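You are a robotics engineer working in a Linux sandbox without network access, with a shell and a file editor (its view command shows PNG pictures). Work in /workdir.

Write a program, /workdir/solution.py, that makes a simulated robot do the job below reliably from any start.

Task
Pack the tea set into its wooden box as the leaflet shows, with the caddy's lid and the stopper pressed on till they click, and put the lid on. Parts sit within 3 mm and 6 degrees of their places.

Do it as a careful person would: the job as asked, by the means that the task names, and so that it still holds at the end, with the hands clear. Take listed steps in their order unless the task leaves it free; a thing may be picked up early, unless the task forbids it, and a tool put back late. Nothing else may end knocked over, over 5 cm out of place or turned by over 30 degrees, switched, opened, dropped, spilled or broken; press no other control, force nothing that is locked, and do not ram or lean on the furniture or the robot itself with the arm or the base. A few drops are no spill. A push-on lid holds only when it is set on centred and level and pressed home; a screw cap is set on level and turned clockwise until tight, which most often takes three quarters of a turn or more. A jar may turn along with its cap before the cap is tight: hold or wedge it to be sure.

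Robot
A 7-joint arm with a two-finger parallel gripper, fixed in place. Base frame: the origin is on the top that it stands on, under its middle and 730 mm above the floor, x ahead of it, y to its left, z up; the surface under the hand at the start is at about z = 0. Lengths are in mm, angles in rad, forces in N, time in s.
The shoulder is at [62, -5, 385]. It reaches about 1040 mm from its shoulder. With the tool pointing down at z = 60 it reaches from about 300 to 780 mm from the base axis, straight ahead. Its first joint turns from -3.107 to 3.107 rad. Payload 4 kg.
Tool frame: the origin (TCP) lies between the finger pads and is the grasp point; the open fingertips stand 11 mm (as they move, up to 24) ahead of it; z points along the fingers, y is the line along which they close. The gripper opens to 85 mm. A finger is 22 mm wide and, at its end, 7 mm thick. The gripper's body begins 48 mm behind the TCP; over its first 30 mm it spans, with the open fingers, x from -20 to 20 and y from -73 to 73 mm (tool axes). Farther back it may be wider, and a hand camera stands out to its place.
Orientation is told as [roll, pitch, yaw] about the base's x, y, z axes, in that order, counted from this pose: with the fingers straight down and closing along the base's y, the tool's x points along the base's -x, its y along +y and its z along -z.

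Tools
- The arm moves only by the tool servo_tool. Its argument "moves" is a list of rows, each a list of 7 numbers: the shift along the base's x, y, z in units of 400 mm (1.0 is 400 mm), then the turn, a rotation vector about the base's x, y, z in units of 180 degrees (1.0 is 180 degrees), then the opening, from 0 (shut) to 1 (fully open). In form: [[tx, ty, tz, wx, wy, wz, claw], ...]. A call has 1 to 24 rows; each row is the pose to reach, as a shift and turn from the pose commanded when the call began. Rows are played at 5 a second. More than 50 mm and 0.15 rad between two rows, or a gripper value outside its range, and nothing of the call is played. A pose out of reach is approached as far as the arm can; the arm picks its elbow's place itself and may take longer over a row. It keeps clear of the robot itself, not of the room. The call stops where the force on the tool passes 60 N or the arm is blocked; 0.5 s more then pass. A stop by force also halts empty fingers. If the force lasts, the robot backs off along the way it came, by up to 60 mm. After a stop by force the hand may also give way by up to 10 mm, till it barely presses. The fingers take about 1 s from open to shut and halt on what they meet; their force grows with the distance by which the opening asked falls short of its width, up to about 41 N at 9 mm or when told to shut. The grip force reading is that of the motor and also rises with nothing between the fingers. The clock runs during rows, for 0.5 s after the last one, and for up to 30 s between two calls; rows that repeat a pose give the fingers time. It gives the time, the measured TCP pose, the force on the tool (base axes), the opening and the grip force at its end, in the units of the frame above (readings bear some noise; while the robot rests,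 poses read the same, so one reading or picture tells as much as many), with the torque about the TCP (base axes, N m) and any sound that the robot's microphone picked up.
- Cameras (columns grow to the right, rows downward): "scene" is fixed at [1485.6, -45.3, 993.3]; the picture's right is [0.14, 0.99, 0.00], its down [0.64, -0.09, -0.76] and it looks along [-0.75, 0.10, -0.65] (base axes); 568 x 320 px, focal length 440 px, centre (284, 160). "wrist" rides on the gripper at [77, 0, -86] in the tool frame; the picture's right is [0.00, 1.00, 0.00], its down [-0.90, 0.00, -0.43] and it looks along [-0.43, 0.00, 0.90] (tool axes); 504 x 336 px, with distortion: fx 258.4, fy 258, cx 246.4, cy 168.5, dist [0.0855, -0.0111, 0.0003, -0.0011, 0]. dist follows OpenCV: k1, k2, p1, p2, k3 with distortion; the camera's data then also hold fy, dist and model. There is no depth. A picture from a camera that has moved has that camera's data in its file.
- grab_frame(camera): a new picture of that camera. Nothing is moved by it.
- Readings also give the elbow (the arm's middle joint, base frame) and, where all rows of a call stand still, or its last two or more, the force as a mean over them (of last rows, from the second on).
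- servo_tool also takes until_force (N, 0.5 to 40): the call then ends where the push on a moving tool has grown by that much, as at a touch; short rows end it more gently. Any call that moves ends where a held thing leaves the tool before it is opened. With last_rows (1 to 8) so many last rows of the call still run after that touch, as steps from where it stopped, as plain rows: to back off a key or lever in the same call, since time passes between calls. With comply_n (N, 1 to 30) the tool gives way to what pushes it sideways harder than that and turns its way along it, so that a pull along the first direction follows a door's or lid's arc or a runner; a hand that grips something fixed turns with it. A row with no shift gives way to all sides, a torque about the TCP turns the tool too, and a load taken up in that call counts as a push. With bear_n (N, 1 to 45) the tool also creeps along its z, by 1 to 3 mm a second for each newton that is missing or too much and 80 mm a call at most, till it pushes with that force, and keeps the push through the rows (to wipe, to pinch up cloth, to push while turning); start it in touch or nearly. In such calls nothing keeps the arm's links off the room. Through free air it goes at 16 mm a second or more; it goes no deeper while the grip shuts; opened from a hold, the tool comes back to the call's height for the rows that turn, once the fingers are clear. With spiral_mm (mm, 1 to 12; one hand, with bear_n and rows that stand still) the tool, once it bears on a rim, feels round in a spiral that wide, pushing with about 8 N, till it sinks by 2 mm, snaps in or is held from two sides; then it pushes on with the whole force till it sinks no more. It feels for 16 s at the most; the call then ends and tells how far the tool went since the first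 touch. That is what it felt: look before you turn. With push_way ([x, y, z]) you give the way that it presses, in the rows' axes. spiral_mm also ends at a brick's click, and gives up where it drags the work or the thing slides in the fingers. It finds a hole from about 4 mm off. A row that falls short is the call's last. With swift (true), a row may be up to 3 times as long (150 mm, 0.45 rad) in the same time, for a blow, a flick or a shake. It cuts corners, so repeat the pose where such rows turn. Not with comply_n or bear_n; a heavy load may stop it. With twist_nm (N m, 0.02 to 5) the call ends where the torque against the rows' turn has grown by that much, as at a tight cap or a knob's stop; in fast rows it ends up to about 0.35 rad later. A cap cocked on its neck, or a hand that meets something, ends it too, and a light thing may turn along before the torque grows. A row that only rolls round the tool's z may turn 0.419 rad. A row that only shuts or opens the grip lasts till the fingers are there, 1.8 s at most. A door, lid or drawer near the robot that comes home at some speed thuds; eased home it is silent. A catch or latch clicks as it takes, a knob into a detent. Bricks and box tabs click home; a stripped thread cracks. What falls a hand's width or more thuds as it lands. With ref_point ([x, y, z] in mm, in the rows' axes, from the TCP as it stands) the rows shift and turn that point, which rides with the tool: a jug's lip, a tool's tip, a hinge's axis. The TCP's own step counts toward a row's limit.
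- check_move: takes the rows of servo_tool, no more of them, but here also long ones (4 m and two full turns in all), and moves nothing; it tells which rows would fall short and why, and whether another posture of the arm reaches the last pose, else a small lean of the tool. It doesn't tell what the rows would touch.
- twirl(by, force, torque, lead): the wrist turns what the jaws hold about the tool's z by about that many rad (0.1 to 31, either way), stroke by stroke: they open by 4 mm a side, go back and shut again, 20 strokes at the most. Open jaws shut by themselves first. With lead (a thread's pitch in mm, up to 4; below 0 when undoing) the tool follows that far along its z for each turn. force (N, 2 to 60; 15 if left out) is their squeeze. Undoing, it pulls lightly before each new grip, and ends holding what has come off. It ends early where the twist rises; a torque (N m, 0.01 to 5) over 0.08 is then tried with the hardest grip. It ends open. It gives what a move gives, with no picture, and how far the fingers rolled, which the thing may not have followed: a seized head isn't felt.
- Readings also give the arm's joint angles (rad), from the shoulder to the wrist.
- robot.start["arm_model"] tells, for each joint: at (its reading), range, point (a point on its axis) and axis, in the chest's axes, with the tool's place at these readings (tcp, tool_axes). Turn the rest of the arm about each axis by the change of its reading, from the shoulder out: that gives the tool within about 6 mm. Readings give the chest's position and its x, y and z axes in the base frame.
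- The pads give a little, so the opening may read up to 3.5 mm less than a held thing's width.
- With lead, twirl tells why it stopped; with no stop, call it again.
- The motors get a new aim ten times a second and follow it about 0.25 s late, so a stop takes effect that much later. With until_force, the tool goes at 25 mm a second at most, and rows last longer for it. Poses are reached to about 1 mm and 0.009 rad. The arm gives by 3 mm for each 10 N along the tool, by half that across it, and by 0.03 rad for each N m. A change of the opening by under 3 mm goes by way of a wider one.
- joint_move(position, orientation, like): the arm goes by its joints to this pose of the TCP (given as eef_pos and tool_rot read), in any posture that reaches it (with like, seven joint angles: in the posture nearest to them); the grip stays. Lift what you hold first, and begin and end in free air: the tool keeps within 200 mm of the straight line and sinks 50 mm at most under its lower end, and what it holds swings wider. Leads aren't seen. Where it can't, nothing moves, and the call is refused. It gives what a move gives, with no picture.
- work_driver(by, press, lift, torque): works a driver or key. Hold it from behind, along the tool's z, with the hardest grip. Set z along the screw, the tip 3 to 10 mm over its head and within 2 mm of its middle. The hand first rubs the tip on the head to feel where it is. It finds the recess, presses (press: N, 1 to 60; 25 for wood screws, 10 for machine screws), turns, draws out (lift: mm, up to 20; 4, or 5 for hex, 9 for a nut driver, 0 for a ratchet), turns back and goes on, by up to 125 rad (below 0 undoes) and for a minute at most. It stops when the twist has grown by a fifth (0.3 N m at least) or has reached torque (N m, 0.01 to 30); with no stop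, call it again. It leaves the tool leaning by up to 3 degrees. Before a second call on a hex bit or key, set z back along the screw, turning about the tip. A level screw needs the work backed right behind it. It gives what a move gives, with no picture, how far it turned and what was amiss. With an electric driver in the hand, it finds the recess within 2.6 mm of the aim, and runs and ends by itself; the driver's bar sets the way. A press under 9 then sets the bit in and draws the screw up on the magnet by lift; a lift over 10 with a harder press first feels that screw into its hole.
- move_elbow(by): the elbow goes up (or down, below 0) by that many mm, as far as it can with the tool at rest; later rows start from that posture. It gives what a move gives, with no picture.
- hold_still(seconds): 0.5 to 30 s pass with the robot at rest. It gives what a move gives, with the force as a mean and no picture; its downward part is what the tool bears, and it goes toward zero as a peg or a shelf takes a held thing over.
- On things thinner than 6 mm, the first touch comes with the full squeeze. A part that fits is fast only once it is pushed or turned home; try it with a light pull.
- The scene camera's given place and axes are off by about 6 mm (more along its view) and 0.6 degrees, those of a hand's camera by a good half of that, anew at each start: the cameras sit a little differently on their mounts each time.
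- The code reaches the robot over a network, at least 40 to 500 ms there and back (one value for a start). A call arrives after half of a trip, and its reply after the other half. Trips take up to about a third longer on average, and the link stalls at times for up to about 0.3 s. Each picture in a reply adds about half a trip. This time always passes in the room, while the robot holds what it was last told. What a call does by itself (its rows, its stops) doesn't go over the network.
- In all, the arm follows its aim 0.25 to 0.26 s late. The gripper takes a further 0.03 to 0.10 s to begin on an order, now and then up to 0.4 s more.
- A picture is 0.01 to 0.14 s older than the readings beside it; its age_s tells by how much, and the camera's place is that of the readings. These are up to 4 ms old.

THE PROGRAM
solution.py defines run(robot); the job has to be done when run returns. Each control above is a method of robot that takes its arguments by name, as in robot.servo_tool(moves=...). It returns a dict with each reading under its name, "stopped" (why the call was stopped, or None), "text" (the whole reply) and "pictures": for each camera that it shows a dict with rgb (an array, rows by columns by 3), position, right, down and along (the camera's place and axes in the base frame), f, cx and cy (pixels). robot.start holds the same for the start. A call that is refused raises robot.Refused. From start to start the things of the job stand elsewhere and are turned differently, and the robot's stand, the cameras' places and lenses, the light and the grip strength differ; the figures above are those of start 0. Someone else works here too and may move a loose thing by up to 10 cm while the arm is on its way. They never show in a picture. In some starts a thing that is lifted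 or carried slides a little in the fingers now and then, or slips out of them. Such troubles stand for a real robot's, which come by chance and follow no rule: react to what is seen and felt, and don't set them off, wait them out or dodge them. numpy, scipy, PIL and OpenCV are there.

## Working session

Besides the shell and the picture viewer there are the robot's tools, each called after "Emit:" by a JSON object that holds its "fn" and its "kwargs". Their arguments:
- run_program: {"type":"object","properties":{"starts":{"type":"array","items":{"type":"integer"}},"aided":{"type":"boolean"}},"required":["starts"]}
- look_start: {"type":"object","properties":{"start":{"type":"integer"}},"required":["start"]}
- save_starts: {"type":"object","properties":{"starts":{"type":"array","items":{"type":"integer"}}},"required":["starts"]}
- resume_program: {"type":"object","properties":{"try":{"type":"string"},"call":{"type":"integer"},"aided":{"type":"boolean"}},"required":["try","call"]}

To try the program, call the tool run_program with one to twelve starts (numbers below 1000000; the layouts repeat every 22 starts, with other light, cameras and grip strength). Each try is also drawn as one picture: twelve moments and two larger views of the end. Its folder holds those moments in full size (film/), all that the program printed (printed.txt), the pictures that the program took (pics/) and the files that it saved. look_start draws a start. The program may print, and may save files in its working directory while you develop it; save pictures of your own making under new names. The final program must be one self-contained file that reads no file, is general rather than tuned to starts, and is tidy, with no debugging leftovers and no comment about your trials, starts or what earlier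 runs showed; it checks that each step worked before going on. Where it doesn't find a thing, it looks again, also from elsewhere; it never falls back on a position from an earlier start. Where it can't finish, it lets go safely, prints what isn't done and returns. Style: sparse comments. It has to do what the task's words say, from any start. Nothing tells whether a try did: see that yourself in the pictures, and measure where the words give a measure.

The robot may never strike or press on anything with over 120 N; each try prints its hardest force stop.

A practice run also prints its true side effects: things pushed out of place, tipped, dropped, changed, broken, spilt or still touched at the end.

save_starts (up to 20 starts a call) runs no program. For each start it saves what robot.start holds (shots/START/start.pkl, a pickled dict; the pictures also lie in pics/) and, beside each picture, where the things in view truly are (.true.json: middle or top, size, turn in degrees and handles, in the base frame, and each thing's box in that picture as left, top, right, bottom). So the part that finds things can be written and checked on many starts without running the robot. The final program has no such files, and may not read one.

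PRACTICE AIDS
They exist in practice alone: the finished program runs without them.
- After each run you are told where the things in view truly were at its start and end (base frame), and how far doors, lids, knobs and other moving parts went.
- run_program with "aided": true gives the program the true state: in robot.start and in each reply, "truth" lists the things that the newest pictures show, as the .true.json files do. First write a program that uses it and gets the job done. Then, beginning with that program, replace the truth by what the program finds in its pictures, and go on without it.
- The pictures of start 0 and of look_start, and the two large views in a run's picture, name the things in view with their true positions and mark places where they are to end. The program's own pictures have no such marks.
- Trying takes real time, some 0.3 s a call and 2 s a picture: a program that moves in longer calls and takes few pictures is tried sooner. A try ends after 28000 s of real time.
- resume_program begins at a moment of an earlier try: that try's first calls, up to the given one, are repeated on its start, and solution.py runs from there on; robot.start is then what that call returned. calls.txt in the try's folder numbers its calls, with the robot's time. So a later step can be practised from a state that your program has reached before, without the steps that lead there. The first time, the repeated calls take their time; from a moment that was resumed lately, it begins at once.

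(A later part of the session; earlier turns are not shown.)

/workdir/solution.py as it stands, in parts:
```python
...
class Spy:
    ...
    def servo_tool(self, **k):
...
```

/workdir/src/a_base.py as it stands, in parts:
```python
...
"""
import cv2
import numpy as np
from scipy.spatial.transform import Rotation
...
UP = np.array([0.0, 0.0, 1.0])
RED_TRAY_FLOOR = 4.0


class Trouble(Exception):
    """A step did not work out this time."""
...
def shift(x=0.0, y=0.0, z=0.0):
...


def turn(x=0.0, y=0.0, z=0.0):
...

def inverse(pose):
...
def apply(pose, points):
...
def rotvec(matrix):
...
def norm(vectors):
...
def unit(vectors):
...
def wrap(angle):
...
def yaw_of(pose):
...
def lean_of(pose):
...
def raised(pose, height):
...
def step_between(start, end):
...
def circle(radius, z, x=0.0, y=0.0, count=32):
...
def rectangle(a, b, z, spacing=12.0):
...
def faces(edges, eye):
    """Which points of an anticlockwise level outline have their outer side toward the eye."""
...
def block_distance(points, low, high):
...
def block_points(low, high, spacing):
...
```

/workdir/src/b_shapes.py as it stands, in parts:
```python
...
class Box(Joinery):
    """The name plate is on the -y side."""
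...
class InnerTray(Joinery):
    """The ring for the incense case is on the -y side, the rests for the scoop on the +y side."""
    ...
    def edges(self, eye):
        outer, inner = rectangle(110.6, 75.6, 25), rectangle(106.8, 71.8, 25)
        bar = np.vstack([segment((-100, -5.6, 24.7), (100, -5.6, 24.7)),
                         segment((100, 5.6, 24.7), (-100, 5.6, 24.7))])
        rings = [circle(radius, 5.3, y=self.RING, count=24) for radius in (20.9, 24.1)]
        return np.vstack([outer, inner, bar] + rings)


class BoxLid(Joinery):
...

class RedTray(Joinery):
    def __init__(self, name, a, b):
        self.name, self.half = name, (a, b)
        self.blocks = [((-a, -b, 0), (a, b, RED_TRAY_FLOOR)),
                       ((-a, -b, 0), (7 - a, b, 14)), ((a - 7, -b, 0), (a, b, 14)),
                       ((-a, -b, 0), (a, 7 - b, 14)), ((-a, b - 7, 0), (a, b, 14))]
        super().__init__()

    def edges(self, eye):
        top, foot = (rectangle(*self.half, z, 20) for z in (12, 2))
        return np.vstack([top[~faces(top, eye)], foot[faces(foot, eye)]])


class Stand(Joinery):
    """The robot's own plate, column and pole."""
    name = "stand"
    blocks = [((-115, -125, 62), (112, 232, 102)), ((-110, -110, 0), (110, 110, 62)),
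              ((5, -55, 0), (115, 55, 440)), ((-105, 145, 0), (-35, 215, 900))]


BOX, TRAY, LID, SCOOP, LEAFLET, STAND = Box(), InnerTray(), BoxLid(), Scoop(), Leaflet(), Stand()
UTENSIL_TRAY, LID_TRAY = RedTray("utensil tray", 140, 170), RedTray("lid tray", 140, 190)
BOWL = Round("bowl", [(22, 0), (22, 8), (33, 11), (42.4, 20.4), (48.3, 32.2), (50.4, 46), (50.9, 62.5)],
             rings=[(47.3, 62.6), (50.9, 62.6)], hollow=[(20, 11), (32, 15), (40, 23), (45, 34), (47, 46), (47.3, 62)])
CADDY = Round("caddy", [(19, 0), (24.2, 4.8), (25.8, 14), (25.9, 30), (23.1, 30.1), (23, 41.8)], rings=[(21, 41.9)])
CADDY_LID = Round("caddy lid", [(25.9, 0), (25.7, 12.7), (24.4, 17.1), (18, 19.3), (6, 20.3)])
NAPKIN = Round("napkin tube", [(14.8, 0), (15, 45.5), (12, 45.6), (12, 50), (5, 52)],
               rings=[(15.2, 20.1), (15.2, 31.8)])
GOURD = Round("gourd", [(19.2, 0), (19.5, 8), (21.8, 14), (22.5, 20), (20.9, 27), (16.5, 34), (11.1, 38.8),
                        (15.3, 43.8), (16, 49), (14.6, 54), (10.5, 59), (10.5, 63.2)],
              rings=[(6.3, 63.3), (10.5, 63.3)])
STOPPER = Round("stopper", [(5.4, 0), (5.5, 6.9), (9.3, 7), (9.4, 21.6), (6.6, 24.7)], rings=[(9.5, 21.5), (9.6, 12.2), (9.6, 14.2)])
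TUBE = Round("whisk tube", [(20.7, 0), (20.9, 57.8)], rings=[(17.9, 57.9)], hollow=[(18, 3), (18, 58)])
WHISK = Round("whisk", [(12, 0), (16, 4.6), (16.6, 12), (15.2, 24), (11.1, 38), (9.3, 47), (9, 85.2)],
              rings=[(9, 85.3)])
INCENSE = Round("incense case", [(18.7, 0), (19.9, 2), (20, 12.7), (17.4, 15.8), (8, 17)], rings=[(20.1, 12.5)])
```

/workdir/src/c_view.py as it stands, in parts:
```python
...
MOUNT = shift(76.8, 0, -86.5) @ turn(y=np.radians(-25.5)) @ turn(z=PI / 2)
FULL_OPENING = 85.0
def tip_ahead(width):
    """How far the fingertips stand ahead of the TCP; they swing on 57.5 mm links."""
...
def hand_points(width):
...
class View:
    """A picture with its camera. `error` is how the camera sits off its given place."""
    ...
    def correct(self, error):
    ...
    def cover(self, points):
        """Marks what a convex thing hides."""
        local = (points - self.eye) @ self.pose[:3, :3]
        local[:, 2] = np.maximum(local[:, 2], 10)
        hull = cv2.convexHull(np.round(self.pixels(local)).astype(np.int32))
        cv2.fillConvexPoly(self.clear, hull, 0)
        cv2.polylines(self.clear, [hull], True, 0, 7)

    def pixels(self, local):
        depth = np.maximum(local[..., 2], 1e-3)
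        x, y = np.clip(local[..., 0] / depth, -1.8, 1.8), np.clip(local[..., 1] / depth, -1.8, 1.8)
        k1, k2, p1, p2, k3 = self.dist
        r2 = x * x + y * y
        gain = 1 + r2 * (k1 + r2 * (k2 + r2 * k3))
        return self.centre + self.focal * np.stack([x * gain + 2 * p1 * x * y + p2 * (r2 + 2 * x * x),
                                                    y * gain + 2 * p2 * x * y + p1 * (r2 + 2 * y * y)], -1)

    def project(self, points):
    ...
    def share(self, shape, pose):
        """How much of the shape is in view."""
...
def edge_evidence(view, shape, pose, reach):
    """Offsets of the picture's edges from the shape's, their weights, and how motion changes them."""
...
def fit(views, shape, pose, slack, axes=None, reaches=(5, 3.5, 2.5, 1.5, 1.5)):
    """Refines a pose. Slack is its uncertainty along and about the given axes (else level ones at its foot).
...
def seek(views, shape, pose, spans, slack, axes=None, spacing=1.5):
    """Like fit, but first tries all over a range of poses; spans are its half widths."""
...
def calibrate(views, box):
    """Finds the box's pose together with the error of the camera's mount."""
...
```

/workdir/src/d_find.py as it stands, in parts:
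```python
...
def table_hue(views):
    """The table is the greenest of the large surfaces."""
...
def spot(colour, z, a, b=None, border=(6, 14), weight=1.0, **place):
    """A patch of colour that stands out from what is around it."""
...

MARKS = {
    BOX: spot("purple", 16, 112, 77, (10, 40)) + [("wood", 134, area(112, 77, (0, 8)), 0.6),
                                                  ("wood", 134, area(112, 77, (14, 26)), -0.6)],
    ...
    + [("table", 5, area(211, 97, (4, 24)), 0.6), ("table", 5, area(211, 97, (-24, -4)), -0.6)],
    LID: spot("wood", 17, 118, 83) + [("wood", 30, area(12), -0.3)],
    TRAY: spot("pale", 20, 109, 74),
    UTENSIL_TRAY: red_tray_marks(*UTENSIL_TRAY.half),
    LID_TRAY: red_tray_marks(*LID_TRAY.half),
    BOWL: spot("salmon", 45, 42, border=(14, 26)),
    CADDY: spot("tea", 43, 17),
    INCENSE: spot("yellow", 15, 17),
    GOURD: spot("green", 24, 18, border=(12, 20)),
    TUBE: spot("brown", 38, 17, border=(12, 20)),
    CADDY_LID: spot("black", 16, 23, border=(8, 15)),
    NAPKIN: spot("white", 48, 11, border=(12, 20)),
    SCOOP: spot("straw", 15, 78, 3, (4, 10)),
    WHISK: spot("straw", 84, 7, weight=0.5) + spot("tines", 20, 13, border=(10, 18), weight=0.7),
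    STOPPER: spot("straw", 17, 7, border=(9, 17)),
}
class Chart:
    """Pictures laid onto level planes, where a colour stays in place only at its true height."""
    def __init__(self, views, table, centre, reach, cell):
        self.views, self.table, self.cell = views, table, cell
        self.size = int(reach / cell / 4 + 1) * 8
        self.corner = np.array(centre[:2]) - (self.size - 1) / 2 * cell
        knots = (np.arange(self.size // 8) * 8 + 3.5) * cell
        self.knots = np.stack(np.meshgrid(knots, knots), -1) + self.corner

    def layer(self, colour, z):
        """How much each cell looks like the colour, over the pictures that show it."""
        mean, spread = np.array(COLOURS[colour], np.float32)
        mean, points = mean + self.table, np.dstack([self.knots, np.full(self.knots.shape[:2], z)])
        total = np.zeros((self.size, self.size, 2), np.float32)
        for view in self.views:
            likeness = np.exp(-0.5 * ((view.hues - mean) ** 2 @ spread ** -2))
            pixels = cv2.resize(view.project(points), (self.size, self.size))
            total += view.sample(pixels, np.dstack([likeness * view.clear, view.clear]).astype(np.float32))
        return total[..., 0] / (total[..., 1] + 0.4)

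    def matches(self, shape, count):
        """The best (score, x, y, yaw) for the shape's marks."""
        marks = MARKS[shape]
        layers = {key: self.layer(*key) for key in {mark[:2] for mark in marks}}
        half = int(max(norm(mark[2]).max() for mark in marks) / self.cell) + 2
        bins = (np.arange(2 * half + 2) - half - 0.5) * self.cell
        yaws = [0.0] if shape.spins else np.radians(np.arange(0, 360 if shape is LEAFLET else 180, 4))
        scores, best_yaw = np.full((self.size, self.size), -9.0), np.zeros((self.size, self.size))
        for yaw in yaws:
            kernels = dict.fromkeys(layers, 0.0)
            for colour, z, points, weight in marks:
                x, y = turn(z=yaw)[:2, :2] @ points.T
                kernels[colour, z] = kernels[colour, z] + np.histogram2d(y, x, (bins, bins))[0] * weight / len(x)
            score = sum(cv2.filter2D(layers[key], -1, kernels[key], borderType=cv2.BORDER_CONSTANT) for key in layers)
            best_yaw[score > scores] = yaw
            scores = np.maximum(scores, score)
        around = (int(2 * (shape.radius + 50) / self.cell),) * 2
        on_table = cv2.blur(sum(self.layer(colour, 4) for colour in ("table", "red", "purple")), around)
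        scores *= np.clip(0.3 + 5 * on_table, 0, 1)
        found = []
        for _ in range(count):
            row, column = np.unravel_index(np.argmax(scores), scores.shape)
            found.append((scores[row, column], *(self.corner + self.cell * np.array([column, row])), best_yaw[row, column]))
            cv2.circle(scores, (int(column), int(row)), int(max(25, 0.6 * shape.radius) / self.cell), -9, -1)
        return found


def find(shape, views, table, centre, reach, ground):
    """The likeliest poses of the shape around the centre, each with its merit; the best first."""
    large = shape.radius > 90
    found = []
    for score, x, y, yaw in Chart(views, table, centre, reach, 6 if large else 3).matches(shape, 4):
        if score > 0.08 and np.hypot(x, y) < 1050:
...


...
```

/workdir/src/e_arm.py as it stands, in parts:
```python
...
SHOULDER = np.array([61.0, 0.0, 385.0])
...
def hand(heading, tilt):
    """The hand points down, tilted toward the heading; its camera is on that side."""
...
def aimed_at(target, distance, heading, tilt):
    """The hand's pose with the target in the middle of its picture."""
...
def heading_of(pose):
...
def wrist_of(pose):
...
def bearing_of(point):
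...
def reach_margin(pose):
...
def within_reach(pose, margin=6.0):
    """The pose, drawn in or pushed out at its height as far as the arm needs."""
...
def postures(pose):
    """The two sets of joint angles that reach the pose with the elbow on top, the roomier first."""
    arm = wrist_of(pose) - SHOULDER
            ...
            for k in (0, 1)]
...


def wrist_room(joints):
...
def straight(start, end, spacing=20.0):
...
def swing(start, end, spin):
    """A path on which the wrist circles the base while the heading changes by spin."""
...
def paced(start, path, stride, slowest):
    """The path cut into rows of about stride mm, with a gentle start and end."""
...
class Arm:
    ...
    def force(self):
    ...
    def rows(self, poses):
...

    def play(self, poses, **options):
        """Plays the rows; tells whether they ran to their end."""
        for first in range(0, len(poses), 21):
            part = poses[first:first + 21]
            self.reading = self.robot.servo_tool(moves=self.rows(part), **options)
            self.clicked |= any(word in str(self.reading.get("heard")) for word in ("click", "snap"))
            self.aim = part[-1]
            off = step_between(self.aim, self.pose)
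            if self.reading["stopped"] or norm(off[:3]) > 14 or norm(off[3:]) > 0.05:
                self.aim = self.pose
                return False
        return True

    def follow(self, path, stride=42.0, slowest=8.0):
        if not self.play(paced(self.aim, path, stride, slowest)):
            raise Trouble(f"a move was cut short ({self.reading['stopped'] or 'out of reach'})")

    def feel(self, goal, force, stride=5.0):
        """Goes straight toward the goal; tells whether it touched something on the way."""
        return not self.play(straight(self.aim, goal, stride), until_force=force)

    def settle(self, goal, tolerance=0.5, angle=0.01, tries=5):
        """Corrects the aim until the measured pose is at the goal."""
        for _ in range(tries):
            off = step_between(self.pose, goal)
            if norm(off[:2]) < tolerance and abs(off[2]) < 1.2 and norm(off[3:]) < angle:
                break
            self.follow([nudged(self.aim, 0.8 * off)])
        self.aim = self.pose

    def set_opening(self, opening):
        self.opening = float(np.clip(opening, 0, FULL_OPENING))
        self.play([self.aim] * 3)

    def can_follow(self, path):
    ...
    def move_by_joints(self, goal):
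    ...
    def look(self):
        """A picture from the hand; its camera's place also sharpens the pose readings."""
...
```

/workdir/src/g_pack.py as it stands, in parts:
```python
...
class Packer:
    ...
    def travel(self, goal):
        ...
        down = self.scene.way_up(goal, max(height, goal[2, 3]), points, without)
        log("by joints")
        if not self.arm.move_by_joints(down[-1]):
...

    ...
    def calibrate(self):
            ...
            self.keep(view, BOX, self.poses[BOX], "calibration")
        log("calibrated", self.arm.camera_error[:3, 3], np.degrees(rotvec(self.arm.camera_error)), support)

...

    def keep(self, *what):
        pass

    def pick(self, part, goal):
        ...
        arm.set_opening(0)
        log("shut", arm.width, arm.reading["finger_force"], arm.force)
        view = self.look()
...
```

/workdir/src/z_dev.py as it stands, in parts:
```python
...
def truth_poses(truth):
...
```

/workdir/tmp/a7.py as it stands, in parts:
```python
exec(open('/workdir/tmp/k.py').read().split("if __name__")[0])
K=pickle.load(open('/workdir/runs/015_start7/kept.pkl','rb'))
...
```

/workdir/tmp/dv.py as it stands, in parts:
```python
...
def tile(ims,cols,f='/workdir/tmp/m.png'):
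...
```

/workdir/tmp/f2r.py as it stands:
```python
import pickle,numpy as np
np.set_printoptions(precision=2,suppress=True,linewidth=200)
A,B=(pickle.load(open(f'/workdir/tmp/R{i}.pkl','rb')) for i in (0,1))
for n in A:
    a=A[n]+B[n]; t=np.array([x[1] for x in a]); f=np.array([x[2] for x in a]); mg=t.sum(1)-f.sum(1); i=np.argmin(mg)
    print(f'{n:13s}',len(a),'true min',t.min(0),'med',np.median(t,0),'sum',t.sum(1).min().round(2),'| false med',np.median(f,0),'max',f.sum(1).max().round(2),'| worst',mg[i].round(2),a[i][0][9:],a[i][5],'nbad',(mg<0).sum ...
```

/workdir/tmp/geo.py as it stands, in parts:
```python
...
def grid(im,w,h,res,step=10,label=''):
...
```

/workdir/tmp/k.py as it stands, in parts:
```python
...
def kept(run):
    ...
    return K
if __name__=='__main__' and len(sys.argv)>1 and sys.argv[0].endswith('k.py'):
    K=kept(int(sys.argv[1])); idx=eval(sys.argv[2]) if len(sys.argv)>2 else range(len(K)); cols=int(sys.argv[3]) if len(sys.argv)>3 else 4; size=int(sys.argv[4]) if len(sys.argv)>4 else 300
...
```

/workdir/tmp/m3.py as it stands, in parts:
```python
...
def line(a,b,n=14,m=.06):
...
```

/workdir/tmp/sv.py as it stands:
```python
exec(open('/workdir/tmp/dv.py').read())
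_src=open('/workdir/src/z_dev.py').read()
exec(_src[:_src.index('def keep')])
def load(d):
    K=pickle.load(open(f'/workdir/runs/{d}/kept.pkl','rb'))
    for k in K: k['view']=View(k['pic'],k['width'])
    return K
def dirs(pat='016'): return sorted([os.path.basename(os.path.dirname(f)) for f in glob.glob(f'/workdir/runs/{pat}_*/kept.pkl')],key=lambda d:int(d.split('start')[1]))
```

View /workdir/tmp/m.png

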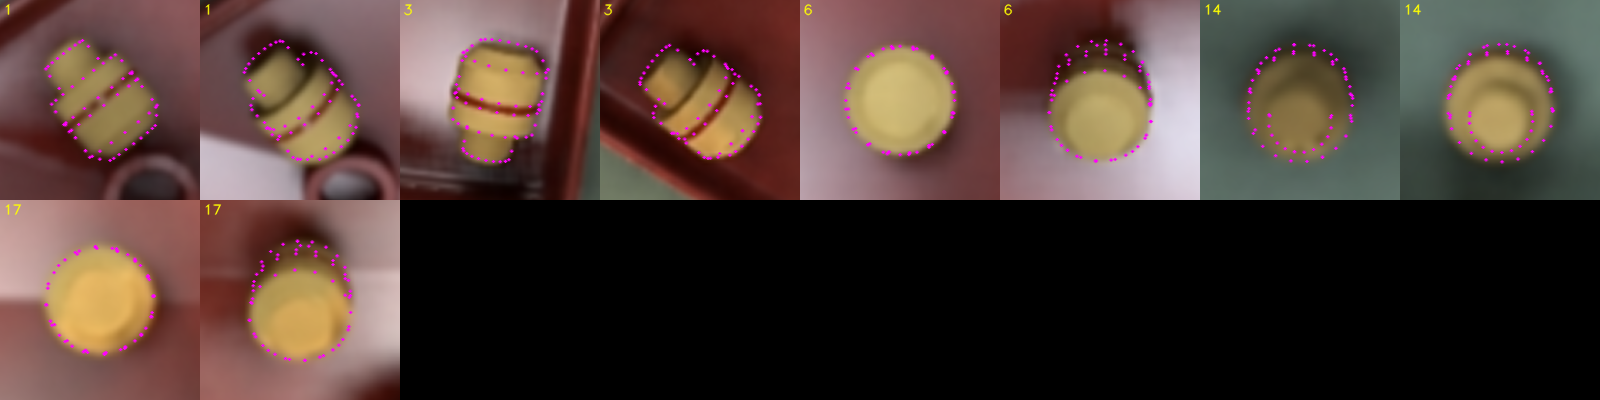

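```bash
cd /workdir
grep -hE "grip |touch|spiral|press|HEARD|shut|lifted|placed|base" runs/015_start2/printed.txt | cut -c1-170 | head -70; echo; grep -hE "grip |touch|press|HEARD|shut" runs/013_start2/printed.txt | cut -c1-170 | head -48
```

```text
[57] grip inner tray 9.68 [264.92 506.2   36.43] [-48.   -41.68   5.  ]
[70] shut 11.9 23.1 [-0.06  0.08  0.74]
[71] lifted 11.9 [ 0.  -0.2 -0.8]
[84] touch True [ 0.84 -0.45 34.47 -0.01  0.13 -0.29] [-0.7  0.   0.3] [0.01, -0.08, 0.04] False
[85] touch True [ 0.84 -0.55 34.47  0.06  0.22 -0.29] [-0.4 -0.1 -0.2] [-0.04, -0.04, 0.0] False
[102] spiral [ 3.74 -5.55 32.17  0.23  0.07 -0.38] [-0.27 -0.01  6.92] None
[108] placed [-1.65 -1.88  4.1  -0.4  -0.09 -0.5 ] 0.59
[108] grip scoop 4.25 [537.77 -89.77  33.4 ] [-45.   -42.09   5.  ]
[118] shut 8.2 23.7 [ 0.11 -0.23  0.01]
[120] lifted 8.2 [-0.2 -0.7 -0.6]
[125] base inner tray [-1.05 -0.59  0.05 -0.   -0.   -0.22] 0.28
    raise Trouble("touched in the box")
<run_path>.Trouble: touched in the box

[20] grip bowl 9.99 [664.26 -38.47  71.96] [ 1.   28.29 10.  ]
[40] shut 4.1 20.9 [-0.34 -0.5   0.31]
[58] touch True [-0.58  0.75  1.29  0.16  0.08 -0.13] [ 0.  -0.8 -2.1] [0.05, 0.05, 0.03] False
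[59] touch True [-0.58  0.95  0.99  0.22 -0.02 -0.13] [-0.4 -0.4 -2.2] [0.05, 0.05, 0.01] False
[64] grip caddy 5.08 [474.88 229.72  44.02] [-93.   -1.7  15. ]
[83] shut 50.9 23.5 [ 0.02 -0.12  0.1 ]
[103] touch True [ 0.59 -0.06 -0.19  0.35 -0.17  0.12] [ 0.6 -0.5  0.6] [-0.01, -0.01, -0.02] False
[104] touch True [ 0.29 -0.06 -0.19  0.12 -0.33  0.18] [-0.9  0.6  1. ] [0.01, -0.05, -0.01] False
[109] grip caddy lid 6.92 [541.81 -16.25  27.73] [-3.  -1.7 10. ]
[128] shut 52.0 23.3 [0.02 0.22 0.27]
[141] touch True [-0.84  0.84  5.82 -0.03 -0.39  0.11] [-0.2  1.2  1.4] [0.03, -0.02, -0.02] False
[142] touch True [-0.74  0.94  5.82  0.03 -0.39  0.13] [0.6 0.  0.8] [0.0, 0.03, 0.02] False
[144] press [-0.14  0.04  5.52] [-0.8  0.6  5.1] False chest axes: [[1.0, 0.0, 0.0001], [0.0, 1.0, 0.0], [-0.0001, 0.0, 1.0]]
[144] press [0.16 0.24 5.32] [-0.6 -0.1  9.5] False chest axes: [[1.0, 0.0, 0.0001], [0.0, 1.0, 0.0], [-0.0001, 0.0, 1.0]]
[146] press [0.46 0.34 3.82] [-2.1  0.2 12.6] False heard: snap
[147] press [0.96 0.44 3.02] [-3.1 -0.5 13.6] False chest axes: [[1.0, 0.0, 0.0002], [0.0, 1.0, 0.0001], [-0.0002, -0.0001, 1.0]]
[148] press [1.16 0.14 2.02] [-2.   0.2 15. ] False chest axes: [[1.0, 0.0, 0.0002], [0.0, 1.0, 0.0001], [-0.0002, -0.0001, 1.0]]
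[149] press [ 1.76  0.34 -0.38] [-1.6  0.8 15.4] False chest axes: [[1.0, 0.0, 0.0002], [0.0, 1.0, 0.0001], [-0.0002, -0.0001, 1.0]]
[150] press [ 1.76  0.34 -2.18] [-0.8 -0.7 14.9] False chest axes: [[1.0, 0.0, 0.0002], [0.0, 1.0, 0.0001], [-0.0002, -0.0001, 1.0]]
[155] grip napkin tube 1.83 [879.09 -22.03  52.2 ] [  2.  -91.8  25. ]
[168] shut 29.5 23.8 [ 0.06 -0.08  0.23]
[190] touch True [-0.83  0.24  6.63 -0.34  0.08 -0.01] [-0.3 -0.1  1.1] [0.0, -0.01, -0.01] False
[191] touch True [-0.63 -0.26  6.73  0.06 -0.03 -0.06] [-0.3 -0.6  0.9] [-0.04, 0.0, 0.0] False
[202] grip gourd 7.54 [522.85 285.2   63.03] [ 28.   178.27  30.  ]
[219] shut 31.6 23.2 [-0.1   0.    0.04]
[242] touch True [-0.53 -0.24  0.08 -0.07  0.15  0.03] [ 0.3 -0.6  0. ] [0.01, -0.02, 0.01] False
[244] touch True [ 1.07  0.16  0.18 -0.07  0.15 -0.03] [ 1.  -0.1  0.1] [0.03, -0.02, 0.06] False
[248] grip stopper 0.39 [449.78 -22.13  39.39] [ 79.   178.31  25.  ]
[261] shut 18.8 23.6 [-0.04 -0.12  0.29]
[279] touch True [ 0.29  0.06 -0.8  -0.2   0.1   0.14] [0.  0.9 0. ] [0.05, -0.02, 0.0] False
[280] touch True [ 0.29 -0.34 -0.9   0.05 -0.02 -0.09] [ 0.7 -0.3  0.3] [0.01, 0.01, 0.02] False
[282] press [ 0.39 -0.34 -0.9 ] [-0.9 -0.6  5.8] False chest axes: [[1.0, 0.0, 0.0001], [0.0, 1.0, 0.0], [-0.0001, 0.0, 1.0]]
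[283] press [ 0.79 -0.54 -1.  ] [-1.9 -0.6  8.4] False chest axes: [[1.0, 0.0, 0.0001], [0.0, 1.0, 0.0001], [-0.0001, -0.0001, 1.0]]
[284] press [ 1.09 -0.64 -1.4 ] [-2.8 -1.4 12.8] False chest axes: [[1.0, 0.0, 0.0001], [0.0, 1.0, 0.0001], [-0.0001, -0.0001, 1.0]]
[285] press [ 0.99 -0.04 -2.3 ] [-1.1 -0.5 17.1] False chest axes: [[1.0, 0.0, 0.0002], [0.0, 1.0, 0.0001], [-0.0002, -0.0001, 1.0]]
[286] press [ 1.19  0.16 -2.5 ] [-2.3 -1.6 21.3] False chest axes: [[1.0, 0.0, 0.0002], [0.0, 1.0, 0.0001], [-0.0002, -0.0001, 1.0]]
[287] press [ 1.19  0.06 -2.6 ] [-1.6 -1.3 27.1] False chest axes: [[1.0, 0.0, 0.0002], [0.0, 1.0, 0.0002], [-0.0002, -0.0002, 1.0]]
[288] press [ 1.39  0.36 -2.7 ] [-1.6 -2.8 32.2] False chest axes: [[1.0, 0.0, 0.0003], [0.0, 1.0, 0.0002], [-0.0003, -0.0002, 1.0]]
[293] grip whisk tube 3.54 [709.02  90.78  64.73] [24.   98.26 35.  ]
[308] shut 41.5 23.8 [ 0.16 -0.1   0.24]
[326] touch True [ 0.28 -0.57  1.47  0.16  0.04  0.11] [ 0.2 -0.9  0.5] [-0.06, 0.03, 0.0] False
[327] touch True [ 0.08 -0.17  1.17  0.21 -0.27  0.08] [0.9 0.9 0.9] [0.01, -0.06, -0.01] False
[332] grip whisk 8.36 [653.88  63.86  93.64] [ 2.   98.37 30.  ]
[345] shut 18.0 23.8 [0.34 0.21 0.13]
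[364] touch True [-0.65  0.3  51.39 -0.03 -0.06  0.01] [-1.   0.3  1. ] [0.01, 0.02, 0.03] False
[365] touch True [-0.55  0.2  51.39 -0.12 -0.18 -0.04] [-0.6 -0.1  0.5] [-0.01, -0.02, 0.0] False
[374] grip inner tray 9.68 [264.92 506.2   36.43] [-48.   -41.68   5.  ]
[386] shut 11.8 23.8 [ 0.06 -0.05  0.63]
```

```bash
cd /workdir && cat > tmp/rt.py <<'E'
exec(open('/workdir/tmp/sv.py').read())
ims=[]
for d in ('016_start3','016_start1','016_start4','017_start19'):
    K=load(d); T=truth_poses(K[-1]['truth'].values())
    C=[k['view'] for k in K if k['tag']=='calibration']
    b,err,sup=calibrate(C,T[BOX])
    for k in K:
        if k['tag']=='stopper':
            v=k['view']; v.correct(err)
            c=v.project(apply(T[STOPPER],np.array([0,0,10.]))); z=2.6
            M=np.array([[z,0,210-z*c[0]],[0,z,210-z*c[1]]])
            im=cv2.warpAffine(k['pic']['rgb'],M,(420,420),flags=cv2.INTER_CUBIC)
            for col,e in (((255,255,0),rectangle(140,170,14,8)),((0,255,255),rectangle(133,163,4,8)),((0,0,255),rectangle(140,170,0,8)),((0,255,0),circle(11,10,95,-115,16))):
                for p in v.project(apply(T[UTENSIL_TRAY],e[:,:3])): cv2.circle(im,tuple(np.round((z*p+M[:,2])*8).astype(int)),8,col,-1,cv2.LINE_AA,3)
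            ims.append(im)
tile(ims,4)
E
python3 tmp/rt.py
```

```text
(no output)
```

View /workdir/tmp/m.png

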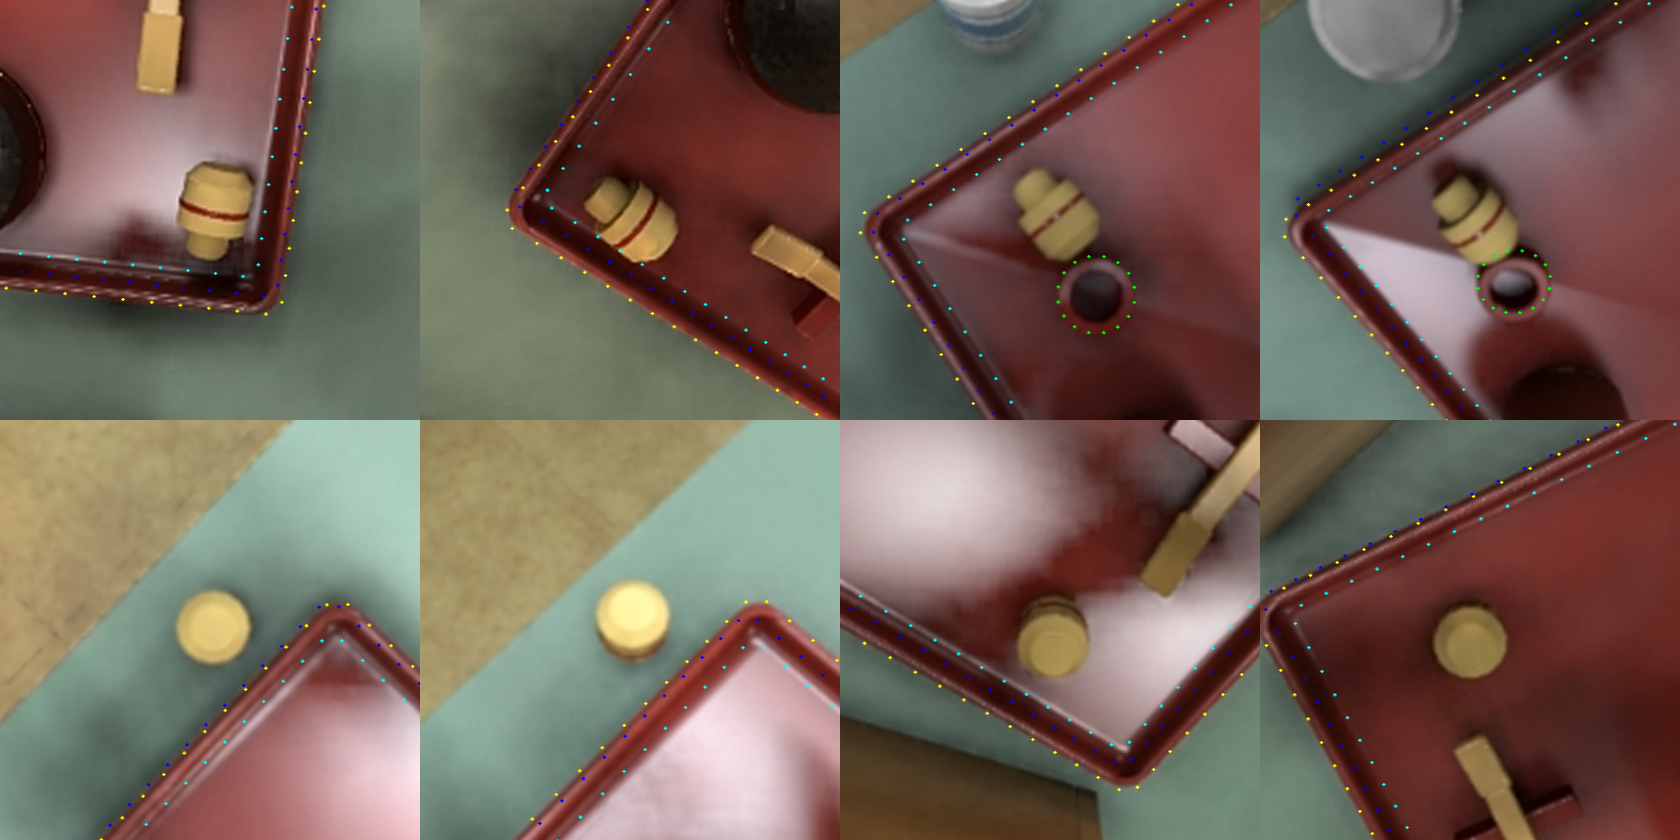

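```bash
cd /workdir && cat runs/015_start2/calls.txt | cut -c1-200 | sed -n '60,66p'; grep -h -i "stop" runs/01[345]_*/printed.txt | cut -c1-200 | sort | uniq -c | sort -rn | head; grep -rhoi "stopped[^;]*" runs/01[345]_*/calls.txt | cut -c1-120 | sed 's/[0-9.]\+/N/g' | sort | uniq -c | sort -rn | head
```

```text
60 79.4 s servo_tool
61 80.2 s servo_tool
62 81.0 s servo_tool
63 81.9 s servo_tool
64 82.8 s servo_tool
65 84.1 s servo_tool
66 85.2 s servo_tool
      2     raise Trouble(f"a move was cut short ({self.reading['stopped'] or 'out of reach'})")
      1 stopped in row 7: the held thing left the tool; the commanded pose is now the measured one
      1 stopped in row 1: the held thing left the tool; the commanded pose is now the measured one
      1 stopped in row 1: the force on the tool changed by as much as was asked; the commanded pose now lies on the row's line, as far along as the tool got
      1 [369] spiral [ 0.15 -0.   40.09 -0.23  0.17  0.13] [-0.19  0.16  5.1 ] ['chest axes: [[1.0, 0.0, 0.0], [0.0, 1.0, 0.0], [0.0, 0.0, 1.0]]', 'stopped in row 2: it sank and bears again, or is held from t
      1 [289] in hand stopper [-0.72  0.09 -0.   -0.02 -0.69 -0.01] 0.95
      1 [273] in hand stopper [-0.62 -0.03  0.51  0.   -0.58 -0.  ] 0.94
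      1 [268] in hand stopper [-0.7   0.07  0.7  -0.01 -0.6  -0.  ] 0.95
      1 [262] in hand stopper [-0.93 -0.03  0.62  0.01 -0.8   0.  ] 0.85
      1 [248] grip stopper 0.39 [449.78 -22.13  39.39] [ 79.   178.31  25.  ]
```

```bash
cd /workdir && grep -hE "watch|seen|base|placed|gripped|touch" runs/015_start8/printed.txt | cut -c1-130 | head -50
```

```text
[81] seen [241.36 535.23   4.19] 0.91
[85] seen [241.48 535.33   4.03] 0.87
[90] gripped [-0.46 -0.61  0.03 -0.01  0.   -0.32] 0.81
[92] watch inner tray [0. 0. 0.] 0.81 12.0
[92] watch inner tray [0.14 0.01 0.03] 0.86 12.0
[98] watch inner tray [ 0.09 -0.04  0.04] 0.84 12.0
[102] watch inner tray [ 0.09 -0.05  0.05] 0.81 12.0
[108] touch True [ 0.03 -0.07  0.26  0.09  0.07 -0.01] [ 0.5 -0.9 -0.7] [0.16, 0.04, -0.01] False
[110] touch True [ 0.23  0.53 -0.04 -0.12  0.11 -0.09] [ 0.3 -0.3  0.4] [0.01, 0.01, 0.02] False
[110] watch inner tray [ 0.06 -0.1  -0.04] 0.85 12.0
[116] placed [-0.08  0.37  0.25 -0.18  0.03 -0.2 ] 0.91
[121] seen [504.22 -55.94  12.01] 0.93
[124] seen [504.16 -55.94  12.1 ] 0.9
[128] gripped [ 0.2   0.1   0.02 -0.   -0.   -0.97] 0.88
[131] watch scoop [0. 0. 0.] 0.93 8.3
[131] watch scoop [ 0.03 -0.03 -0.08] 0.96 8.3
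[136] watch scoop [ 0.81 -0.06 -0.49] 0.93 8.3
[136] base inner tray [ 0.05 -0.    0.01  0.   -0.   -0.03] 0.88
[140] watch scoop [-0.22 -0.24  0.72] 0.8 8.3
[144] touch True [ 0.02 -0.55  1.98  0.11 -0.12 -0.2 ] [-0.3  0.4  1.4] [0.0, -0.04, 0.01] False
[146] touch True [ 0.02 -0.35  1.98  0.11 -0.12 -0.2 ] [-0.4  0.   0.3] [0.01, -0.04, -0.02] False
[146] watch scoop [-0.   -0.27  0.5 ] 0.91 8.3
[151] placed [ 0.33 -0.04  2.63 -0.21 -0.23  0.18] 0.83
[161] seen [582.24 105.16   3.93] 0.94
[163] seen [582.13 105.16   3.74] 0.97
[169] gripped [ 0.02  0.21 -0.11  0.   -0.    0.  ] 0.95
[172] watch incense case [0. 0. 0.] 0.97 39.6
[172] watch incense case [-0.28  0.19  0.4 ] 0.85 39.6
[177] watch incense case [-0.15  0.17  0.05] 0.95 39.6
[177] base inner tray [-0.53 -0.36  0.14  0.   -0.01  0.13] 0.87
[181] watch incense case [ 0.05  0.17 -0.22] 0.97 39.6
[190] touch True [ 0.2  -0.18  1.68  0.21  0.04  0.11] [ 0.2 -0.8  0.8] [-0.03, 0.01, -0.04] False
[191] touch True [ 0.5  -0.08  1.68  0.21  0.04  0.11] [-0.4  0.2  1.4] [0.0, 0.0, 0.02] False
[191] watch incense case [-0.08  0.03 -0.09] 0.94 39.6
[197] placed [ 0.8   0.02  0.23  0.15 -0.05 -0.  ] 0.88
[202] seen [109.34 401.33   3.92] 0.86
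[204] seen [109.28 401.34   3.94] 0.79
[209] gripped [-0.76  0.61  0.15 -0.   -0.    0.3 ] 0.92
[212] watch box lid [0. 0. 0.] 0.92 28.0
[212] watch box lid [-0.74  0.11  0.19] 0.83 28.0
[217] watch box lid [-0.73  0.15  0.13] 0.84 28.0
[221] watch box lid [-0.08  0.12  0.09] 0.85 28.0
[230] touch True [-0.34  0.15 -1.31  0.05 -0.28  0.18] [-0.4 -0.9  0.7] [0.18, 0.2, 0.03] False
[231] touch True [-0.24 -0.35 -1.41  0.01 -0.24  0.18] [-0.9  0.6 -1.6] [0.01, -0.05, 0.0] False
[231] watch box lid [-0.04 -0.12 -0.31] 0.82 28.0
[237] placed [ 0.25 -0.2  -0.67 -0.12 -0.05  0.08] 0.91
```

```bash
cd /workdir && mkdir -p old && cp -r src old/src_v1 && cat > src/f_plan.py <<'E'
# ---------------------------------------------------------------- grips and routes

class Hold:
    """Where the pads take a part: on a band of heights, no lower than floor, off its axis by offset."""

    def __init__(self, width, band, floor, tilts, liked, offset=0.0):
        self.width, self.band, self.floor, self.offset = width, band, floor, offset
        self.tilts, self.liked = np.radians(tilts), np.radians(liked)


HOLDS = {
    BOWL: Hold(4.0, (46, 62), 42, range(0, 36, 5), 10, offset=48.5),
    CADDY: Hold(52.0, (20, 31), 21, range(0, 36, 5), 15),
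    CADDY_LID: Hold(52.0, (0, 12), 1.5, range(0, 36, 5), 10),
    NAPKIN: Hold(30.0, (20, 45), 26, range(15, 41, 5), 25),
    GOURD: Hold(32.0, (44, 52), 37, range(20, 46, 5), 30),
    STOPPER: Hold(19.0, (8, 20), 8.5, range(15, 46, 5), 25),
    TUBE: Hold(42.0, (20, 58), 36, range(20, 46, 5), 30),
    WHISK: Hold(18.0, (60, 85), 63, range(15, 41, 5), 25),
    INCENSE: Hold(40.0, (0, 12.5), 4.5, range(0, 36, 5), 10),
    TRAY: Hold(11.8, (3, 25), 7, range(0, 21, 5), 5),
    SCOOP: Hold(8.0, (0, 3), -4, range(0, 21, 5), 5),
    LID: Hold(27.6, (13, 29), 14.5, range(0, 21, 5), 0),
}
TURNING_TILTS = np.radians([-125, -120, -115, -90, -70, -35, -30, -25, 55, 60, 65, 90, 110, 145, 150, 155])
# The hand's pose at the part and at its goal, the part's pose there, and the room beside each pad.
Grip = namedtuple("Grip", "merit start end goal gap")


def stance_of(pose):
    """0 for upright, 1 for lying, 2 for upside down."""
    return int(round(lean_of(pose) / (PI / 2)))


def grip_for(part, tilt, stances, spare):
    """The hand's pose on the part, as deep as it can be in each of the part's stances, less what is to spare."""
    hold = HOLDS[part]
    middle = np.mean(hold.band)
    side, depth = (grid.ravel() for grid in np.meshgrid(np.arange(-8, 8.1, 0.5), np.arange(1, 30, 0.5)))
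    allowed = np.ones(len(side), bool)
    for stance in stances:
        room = (middle - hold.floor, part.radius - 1.5, part.height - middle - 1.5)[stance] - spare
        slant = min(wrap(tilt + stance * PI / 2), wrap(tilt - stance * PI / 2), key=abs)
        allowed &= depth * np.cos(slant) + side * np.sin(slant) + 11 * abs(np.sin(slant)) <= room
        allowed &= np.radians(-36) < slant < np.radians(66)
    along = np.linspace(*hold.band, 12)[:, None] - middle
    inside = np.minimum(11 - np.abs(side + along * np.sin(tilt)), depth + along * np.cos(tilt))
    worth = np.where(allowed, np.clip(inside, 0, 3).mean(0) + 0.002 * depth - 0.01 * np.abs(side), 0)
    best = np.argmax(worth)
    if worth[best] < 0.7:
        return None
    return shift(z=middle) @ hand(0, tilt) @ shift(-side[best], 0, depth[best] - tip_ahead(hold.width))


def spun(part, pose):
    """The poses that look alike, as far as the hand can make use of them."""
    if not part.spins or stance_of(pose) != 1:
        spins = np.radians(range(0, 360, 10)) if part.spins else [0.0]
        return [pose @ turn(z=spin) for spin in spins]
    level = shift(*pose[:3, 3]) @ turn(z=np.arctan2(pose[1, 2], pose[0, 2])) @ turn(y=lean_of(pose))
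    return [level @ turn(z=spin + roll) for spin in (0, PI) for roll in (0, -0.3, 0.3)]


class Scene:
    """Where the things stand, and how much room they leave."""

    def __init__(self):
        self.poses = {STAND: np.eye(4)}
        self.packed = {}

    def put(self, shape, pose):
        """Notes a pose; what is packed goes along with the box."""
        self.poses[shape] = pose
        if shape in self.packed:
            self.packed[shape] = inverse(self.poses[BOX]) @ pose
        if shape is BOX:
            self.poses.update({part: pose @ place for part, place in self.packed.items()})

    def over(self, shape, point):
        if shape not in self.poses:
            return False
        return bool((np.abs(apply(inverse(self.poses[shape]), point)[:2]) < shape.points.max(0)[:2]).all())

    def floor(self, point):
        return RED_TRAY_FLOOR * (self.over(UTENSIL_TRAY, point) or self.over(LID_TRAY, point))

    def rest(self, shape, point):
        """The height at which the thing would stand there."""
        if shape not in HOLDS:
            return 0.0
        if self.over(BOX, point):
            there = shape in self.poses and norm(self.poses[shape][:2, 3] - point[:2]) < 15
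            return self.poses[shape][2, 3] if there else Box.LINING
        return self.floor(point) + SCOOP_RESTS * (shape is SCOOP and self.over(UTENSIL_TRAY, point))

    def clearance(self, points, without=(), enough=30.0):
        """The distance from the points to the nearest thing, the table and the trays' floors aside."""
        least = enough
        for shape, pose in self.poses.items():
            if shape not in without:
                local = apply(inverse(pose), points)
                local = local[block_distance(local, shape.points.min(0), shape.points.max(0)) < least]
                if len(local):
                    least = min(least, shape.distance(local).min())
        return least

    def hidden(self, points, eye, without):
        rays = points[:, None] + np.arange(6, 300, 8)[:, None] * unit(eye - points)[:, None]
        return np.any([(shape.distance(apply(inverse(pose), rays)) < 1).any(1)
                       for shape, pose in self.poses.items() if shape not in without], axis=0)

    def merit(self, pose, points, without, enough):
        """How well the hand can come straight down to this pose: its room in mm, less a little for awkwardness."""
        reach = reach_margin(pose)
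        placed = apply(pose, points)
        heights = placed[:, 2] - self.floor(pose[:3, 3])
        if reach < 2 or pose[2, 2] > -0.3 or heights.min() < 0.5 or heights[points[:, 2] < -70].min() < 17:
            return -50.0
        room = enough
        for height in (0, 12, 30, 55, 90):
            room = min(room, self.clearance(placed + height * UP, without, enough))
            if room < -3:
                break
        joints = postures(pose)[0]
        awkward = max(0, 30 - reach) / 15 + 4 * max(0, 0.5 - wrist_room(joints)) + 0.2 * abs(joints[6] + joints[4])
        return room - awkward - 3 * abs(pose[2, 1])

    def grips(self, part, goals, gap, spare, shunned):
        """For each tilt and side of the hand, the best way to take the part to one of the goals."""
        hold, source = HOLDS[part], self.poses[part]
        stances = {stance_of(source), stance_of(goals[0])}
        taking, leaving = hand_points(hold.width + 2 * gap), hand_points(hold.width + 5)
        if part.spins:
            sides = [shift(y=y) for y in {-hold.offset, hold.offset}]
        else:
            sides = [turn(z=spin) for spin in np.arange(0, 2 * PI, PI / 2 if part is LID else PI)]
        for tilt in TURNING_TILTS if any(stances) else hold.tilts:
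            grip = grip_for(part, tilt, stances, spare)
            for side in sides if grip is not None else ():
                starts = [pose @ side @ grip for pose in spun(part, source)]
                here = [self.merit(start, taking, (part,), 12.0) - 2
                        - 8 * sum(norm(step_between(start, other)[3:]) < 0.4 for other in shunned) for start in starts]
                if max(here) > -9:
                    ends = [(pose @ side @ grip, goal) for goal in goals for pose in spun(part, goal)]
                    there = [self.merit(end, leaving, (part,), 8.0) for end, _ in ends]
                    merit = min(max(here), max(there)) + 0.1 * (max(here) + max(there))
                    merit -= 0 if any(stances) else 6 * abs(tilt - hold.liked)
                    yield Grip(merit, starts[np.argmax(here)], *ends[np.argmax(there)], gap)

    def choose_grip(self, part, goals, shunned=()):
        """The best grip; in tight places the fingers open less and stay higher."""
        best = Grip(-50.0, None, None, None, None)
        for handicap, (gap, spare) in enumerate(((7, 0), (4, 0), (4, 2.5), (3, 4.5))):
            for grip in self.grips(part, goals, gap, spare, shunned):
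                if grip.merit - 0.7 * handicap > best.merit:
                    best = grip._replace(merit=grip.merit - 0.7 * handicap)
            if best.merit > 0:
                break
        return best

    def open_spots(self, part):
        """The places on the utensil tray with the most room around them, within easy reach."""
        spots = apply(self.poses[UTENSIL_TRAY], block_points((-90, -120, RED_TRAY_FLOOR), (90, 80, RED_TRAY_FLOOR), 30))
        room = [self.clearance(spot + np.outer((15, 50, 100), UP), (part, UTENSIL_TRAY), 120)
                - abs(norm(spot[:2] - SHOULDER[:2]) - 520) / 4 for spot in spots]
        return [shift(*spots[i]) for i in np.argsort(room)[-3:]]

    def vantages(self, target, distance, count, points, without, lowest, spread):
        """Poses of the hand that show the target from unlike sides, none behind another thing."""
        choices = []
        for heading in np.radians(np.arange(-120, 121, 30)) + bearing_of(target):
            for tilt in (-0.2, 0.0, 0.2, 0.45, 0.8, 1.05):
                pose = aimed_at(target, distance, heading, tilt)
                sight = (pose @ MOUNT)[:3, 2]
                if (pose[2, 3] > lowest and reach_margin(pose) > 10 and wrist_room(postures(pose)[0]) > 0.2
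                        and self.clearance(apply(pose, points)) > 20):
                    room = self.clearance(target - np.arange(30, distance, 6)[:, None] * sight, without, 16)
                    choices.append((pose, sight, room / 10 - 3 * sight[2] - 0.1 * abs(heading - bearing_of(target))))
        if len(choices) < 2 * count and distance < 600:
            return self.vantages(target, distance + 30, count, points, without, lowest, spread)
        chosen = []

        def worth(choice):
            apart = [min(spread, norm(choice[1] - other[1])) for other in chosen] or [0]
            return choice[2] + 3 * min(apart) + max(apart)

        while choices and len(chosen) < count:
            chosen.append(max(choices, key=worth))
        return [pose for pose, _, _ in chosen]

    def room_along(self, path, points):
        return min(self.clearance(apply(pose, points)) for pose in path)

    def way_up(self, pose, height, points):
        """A path up to the height: straight if it can, else out from under what overhangs."""
        ways = []
        wanted = min(12.0, self.clearance(apply(pose, points))) - 1
        asides = [(0, 0)] + [(far * np.cos(a), far * np.sin(a)) for far in (40, 80) for a in np.arange(8) * PI / 4]
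        for aside in asides:
            for first in (22.0, 0.0):
                low = raised(pose, min(first, height - pose[2, 3]))
                out = shift(*aside) @ low
                path = straight(pose, low) + straight(low, out) + straight(out, raised(out, height - out[2, 3]))
                path = [within_reach(p, min(6.0, reach_margin(pose))) for p in path]
                ways.append((self.room_along(path, points), path))
                if ways[-1][0] >= (wanted if any(aside) else min(wanted, 2.0)):
                    return path
        return max(ways, key=lambda way: way[0] - 0.5 * len(way[1]))[1]

    def routes(self, start, end, joints, points):
        """Paths over everything from start to end, the likelier sense of turning first."""
        twist = joints[0] + joints[4] + joints[6] + joints[2] * np.cos(joints[1])
        begin = twist + wrap(heading_of(start) - twist)
        bearing = bearing_of(wrist_of(end))
        spin = bearing + wrap(heading_of(end) - bearing) - begin
        hanging = max(pose[2, 3] - apply(pose, points)[:, 2].min() for pose in (start, end))
        lowest = max(min(start[2, 3], end[2, 3]), Box.RIM + 12 + hanging)
        for spin in (spin, spin - 2 * PI * np.sign(spin)):
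            for height in np.arange(lowest, 520, 30) if abs(spin) < 5.5 else ():
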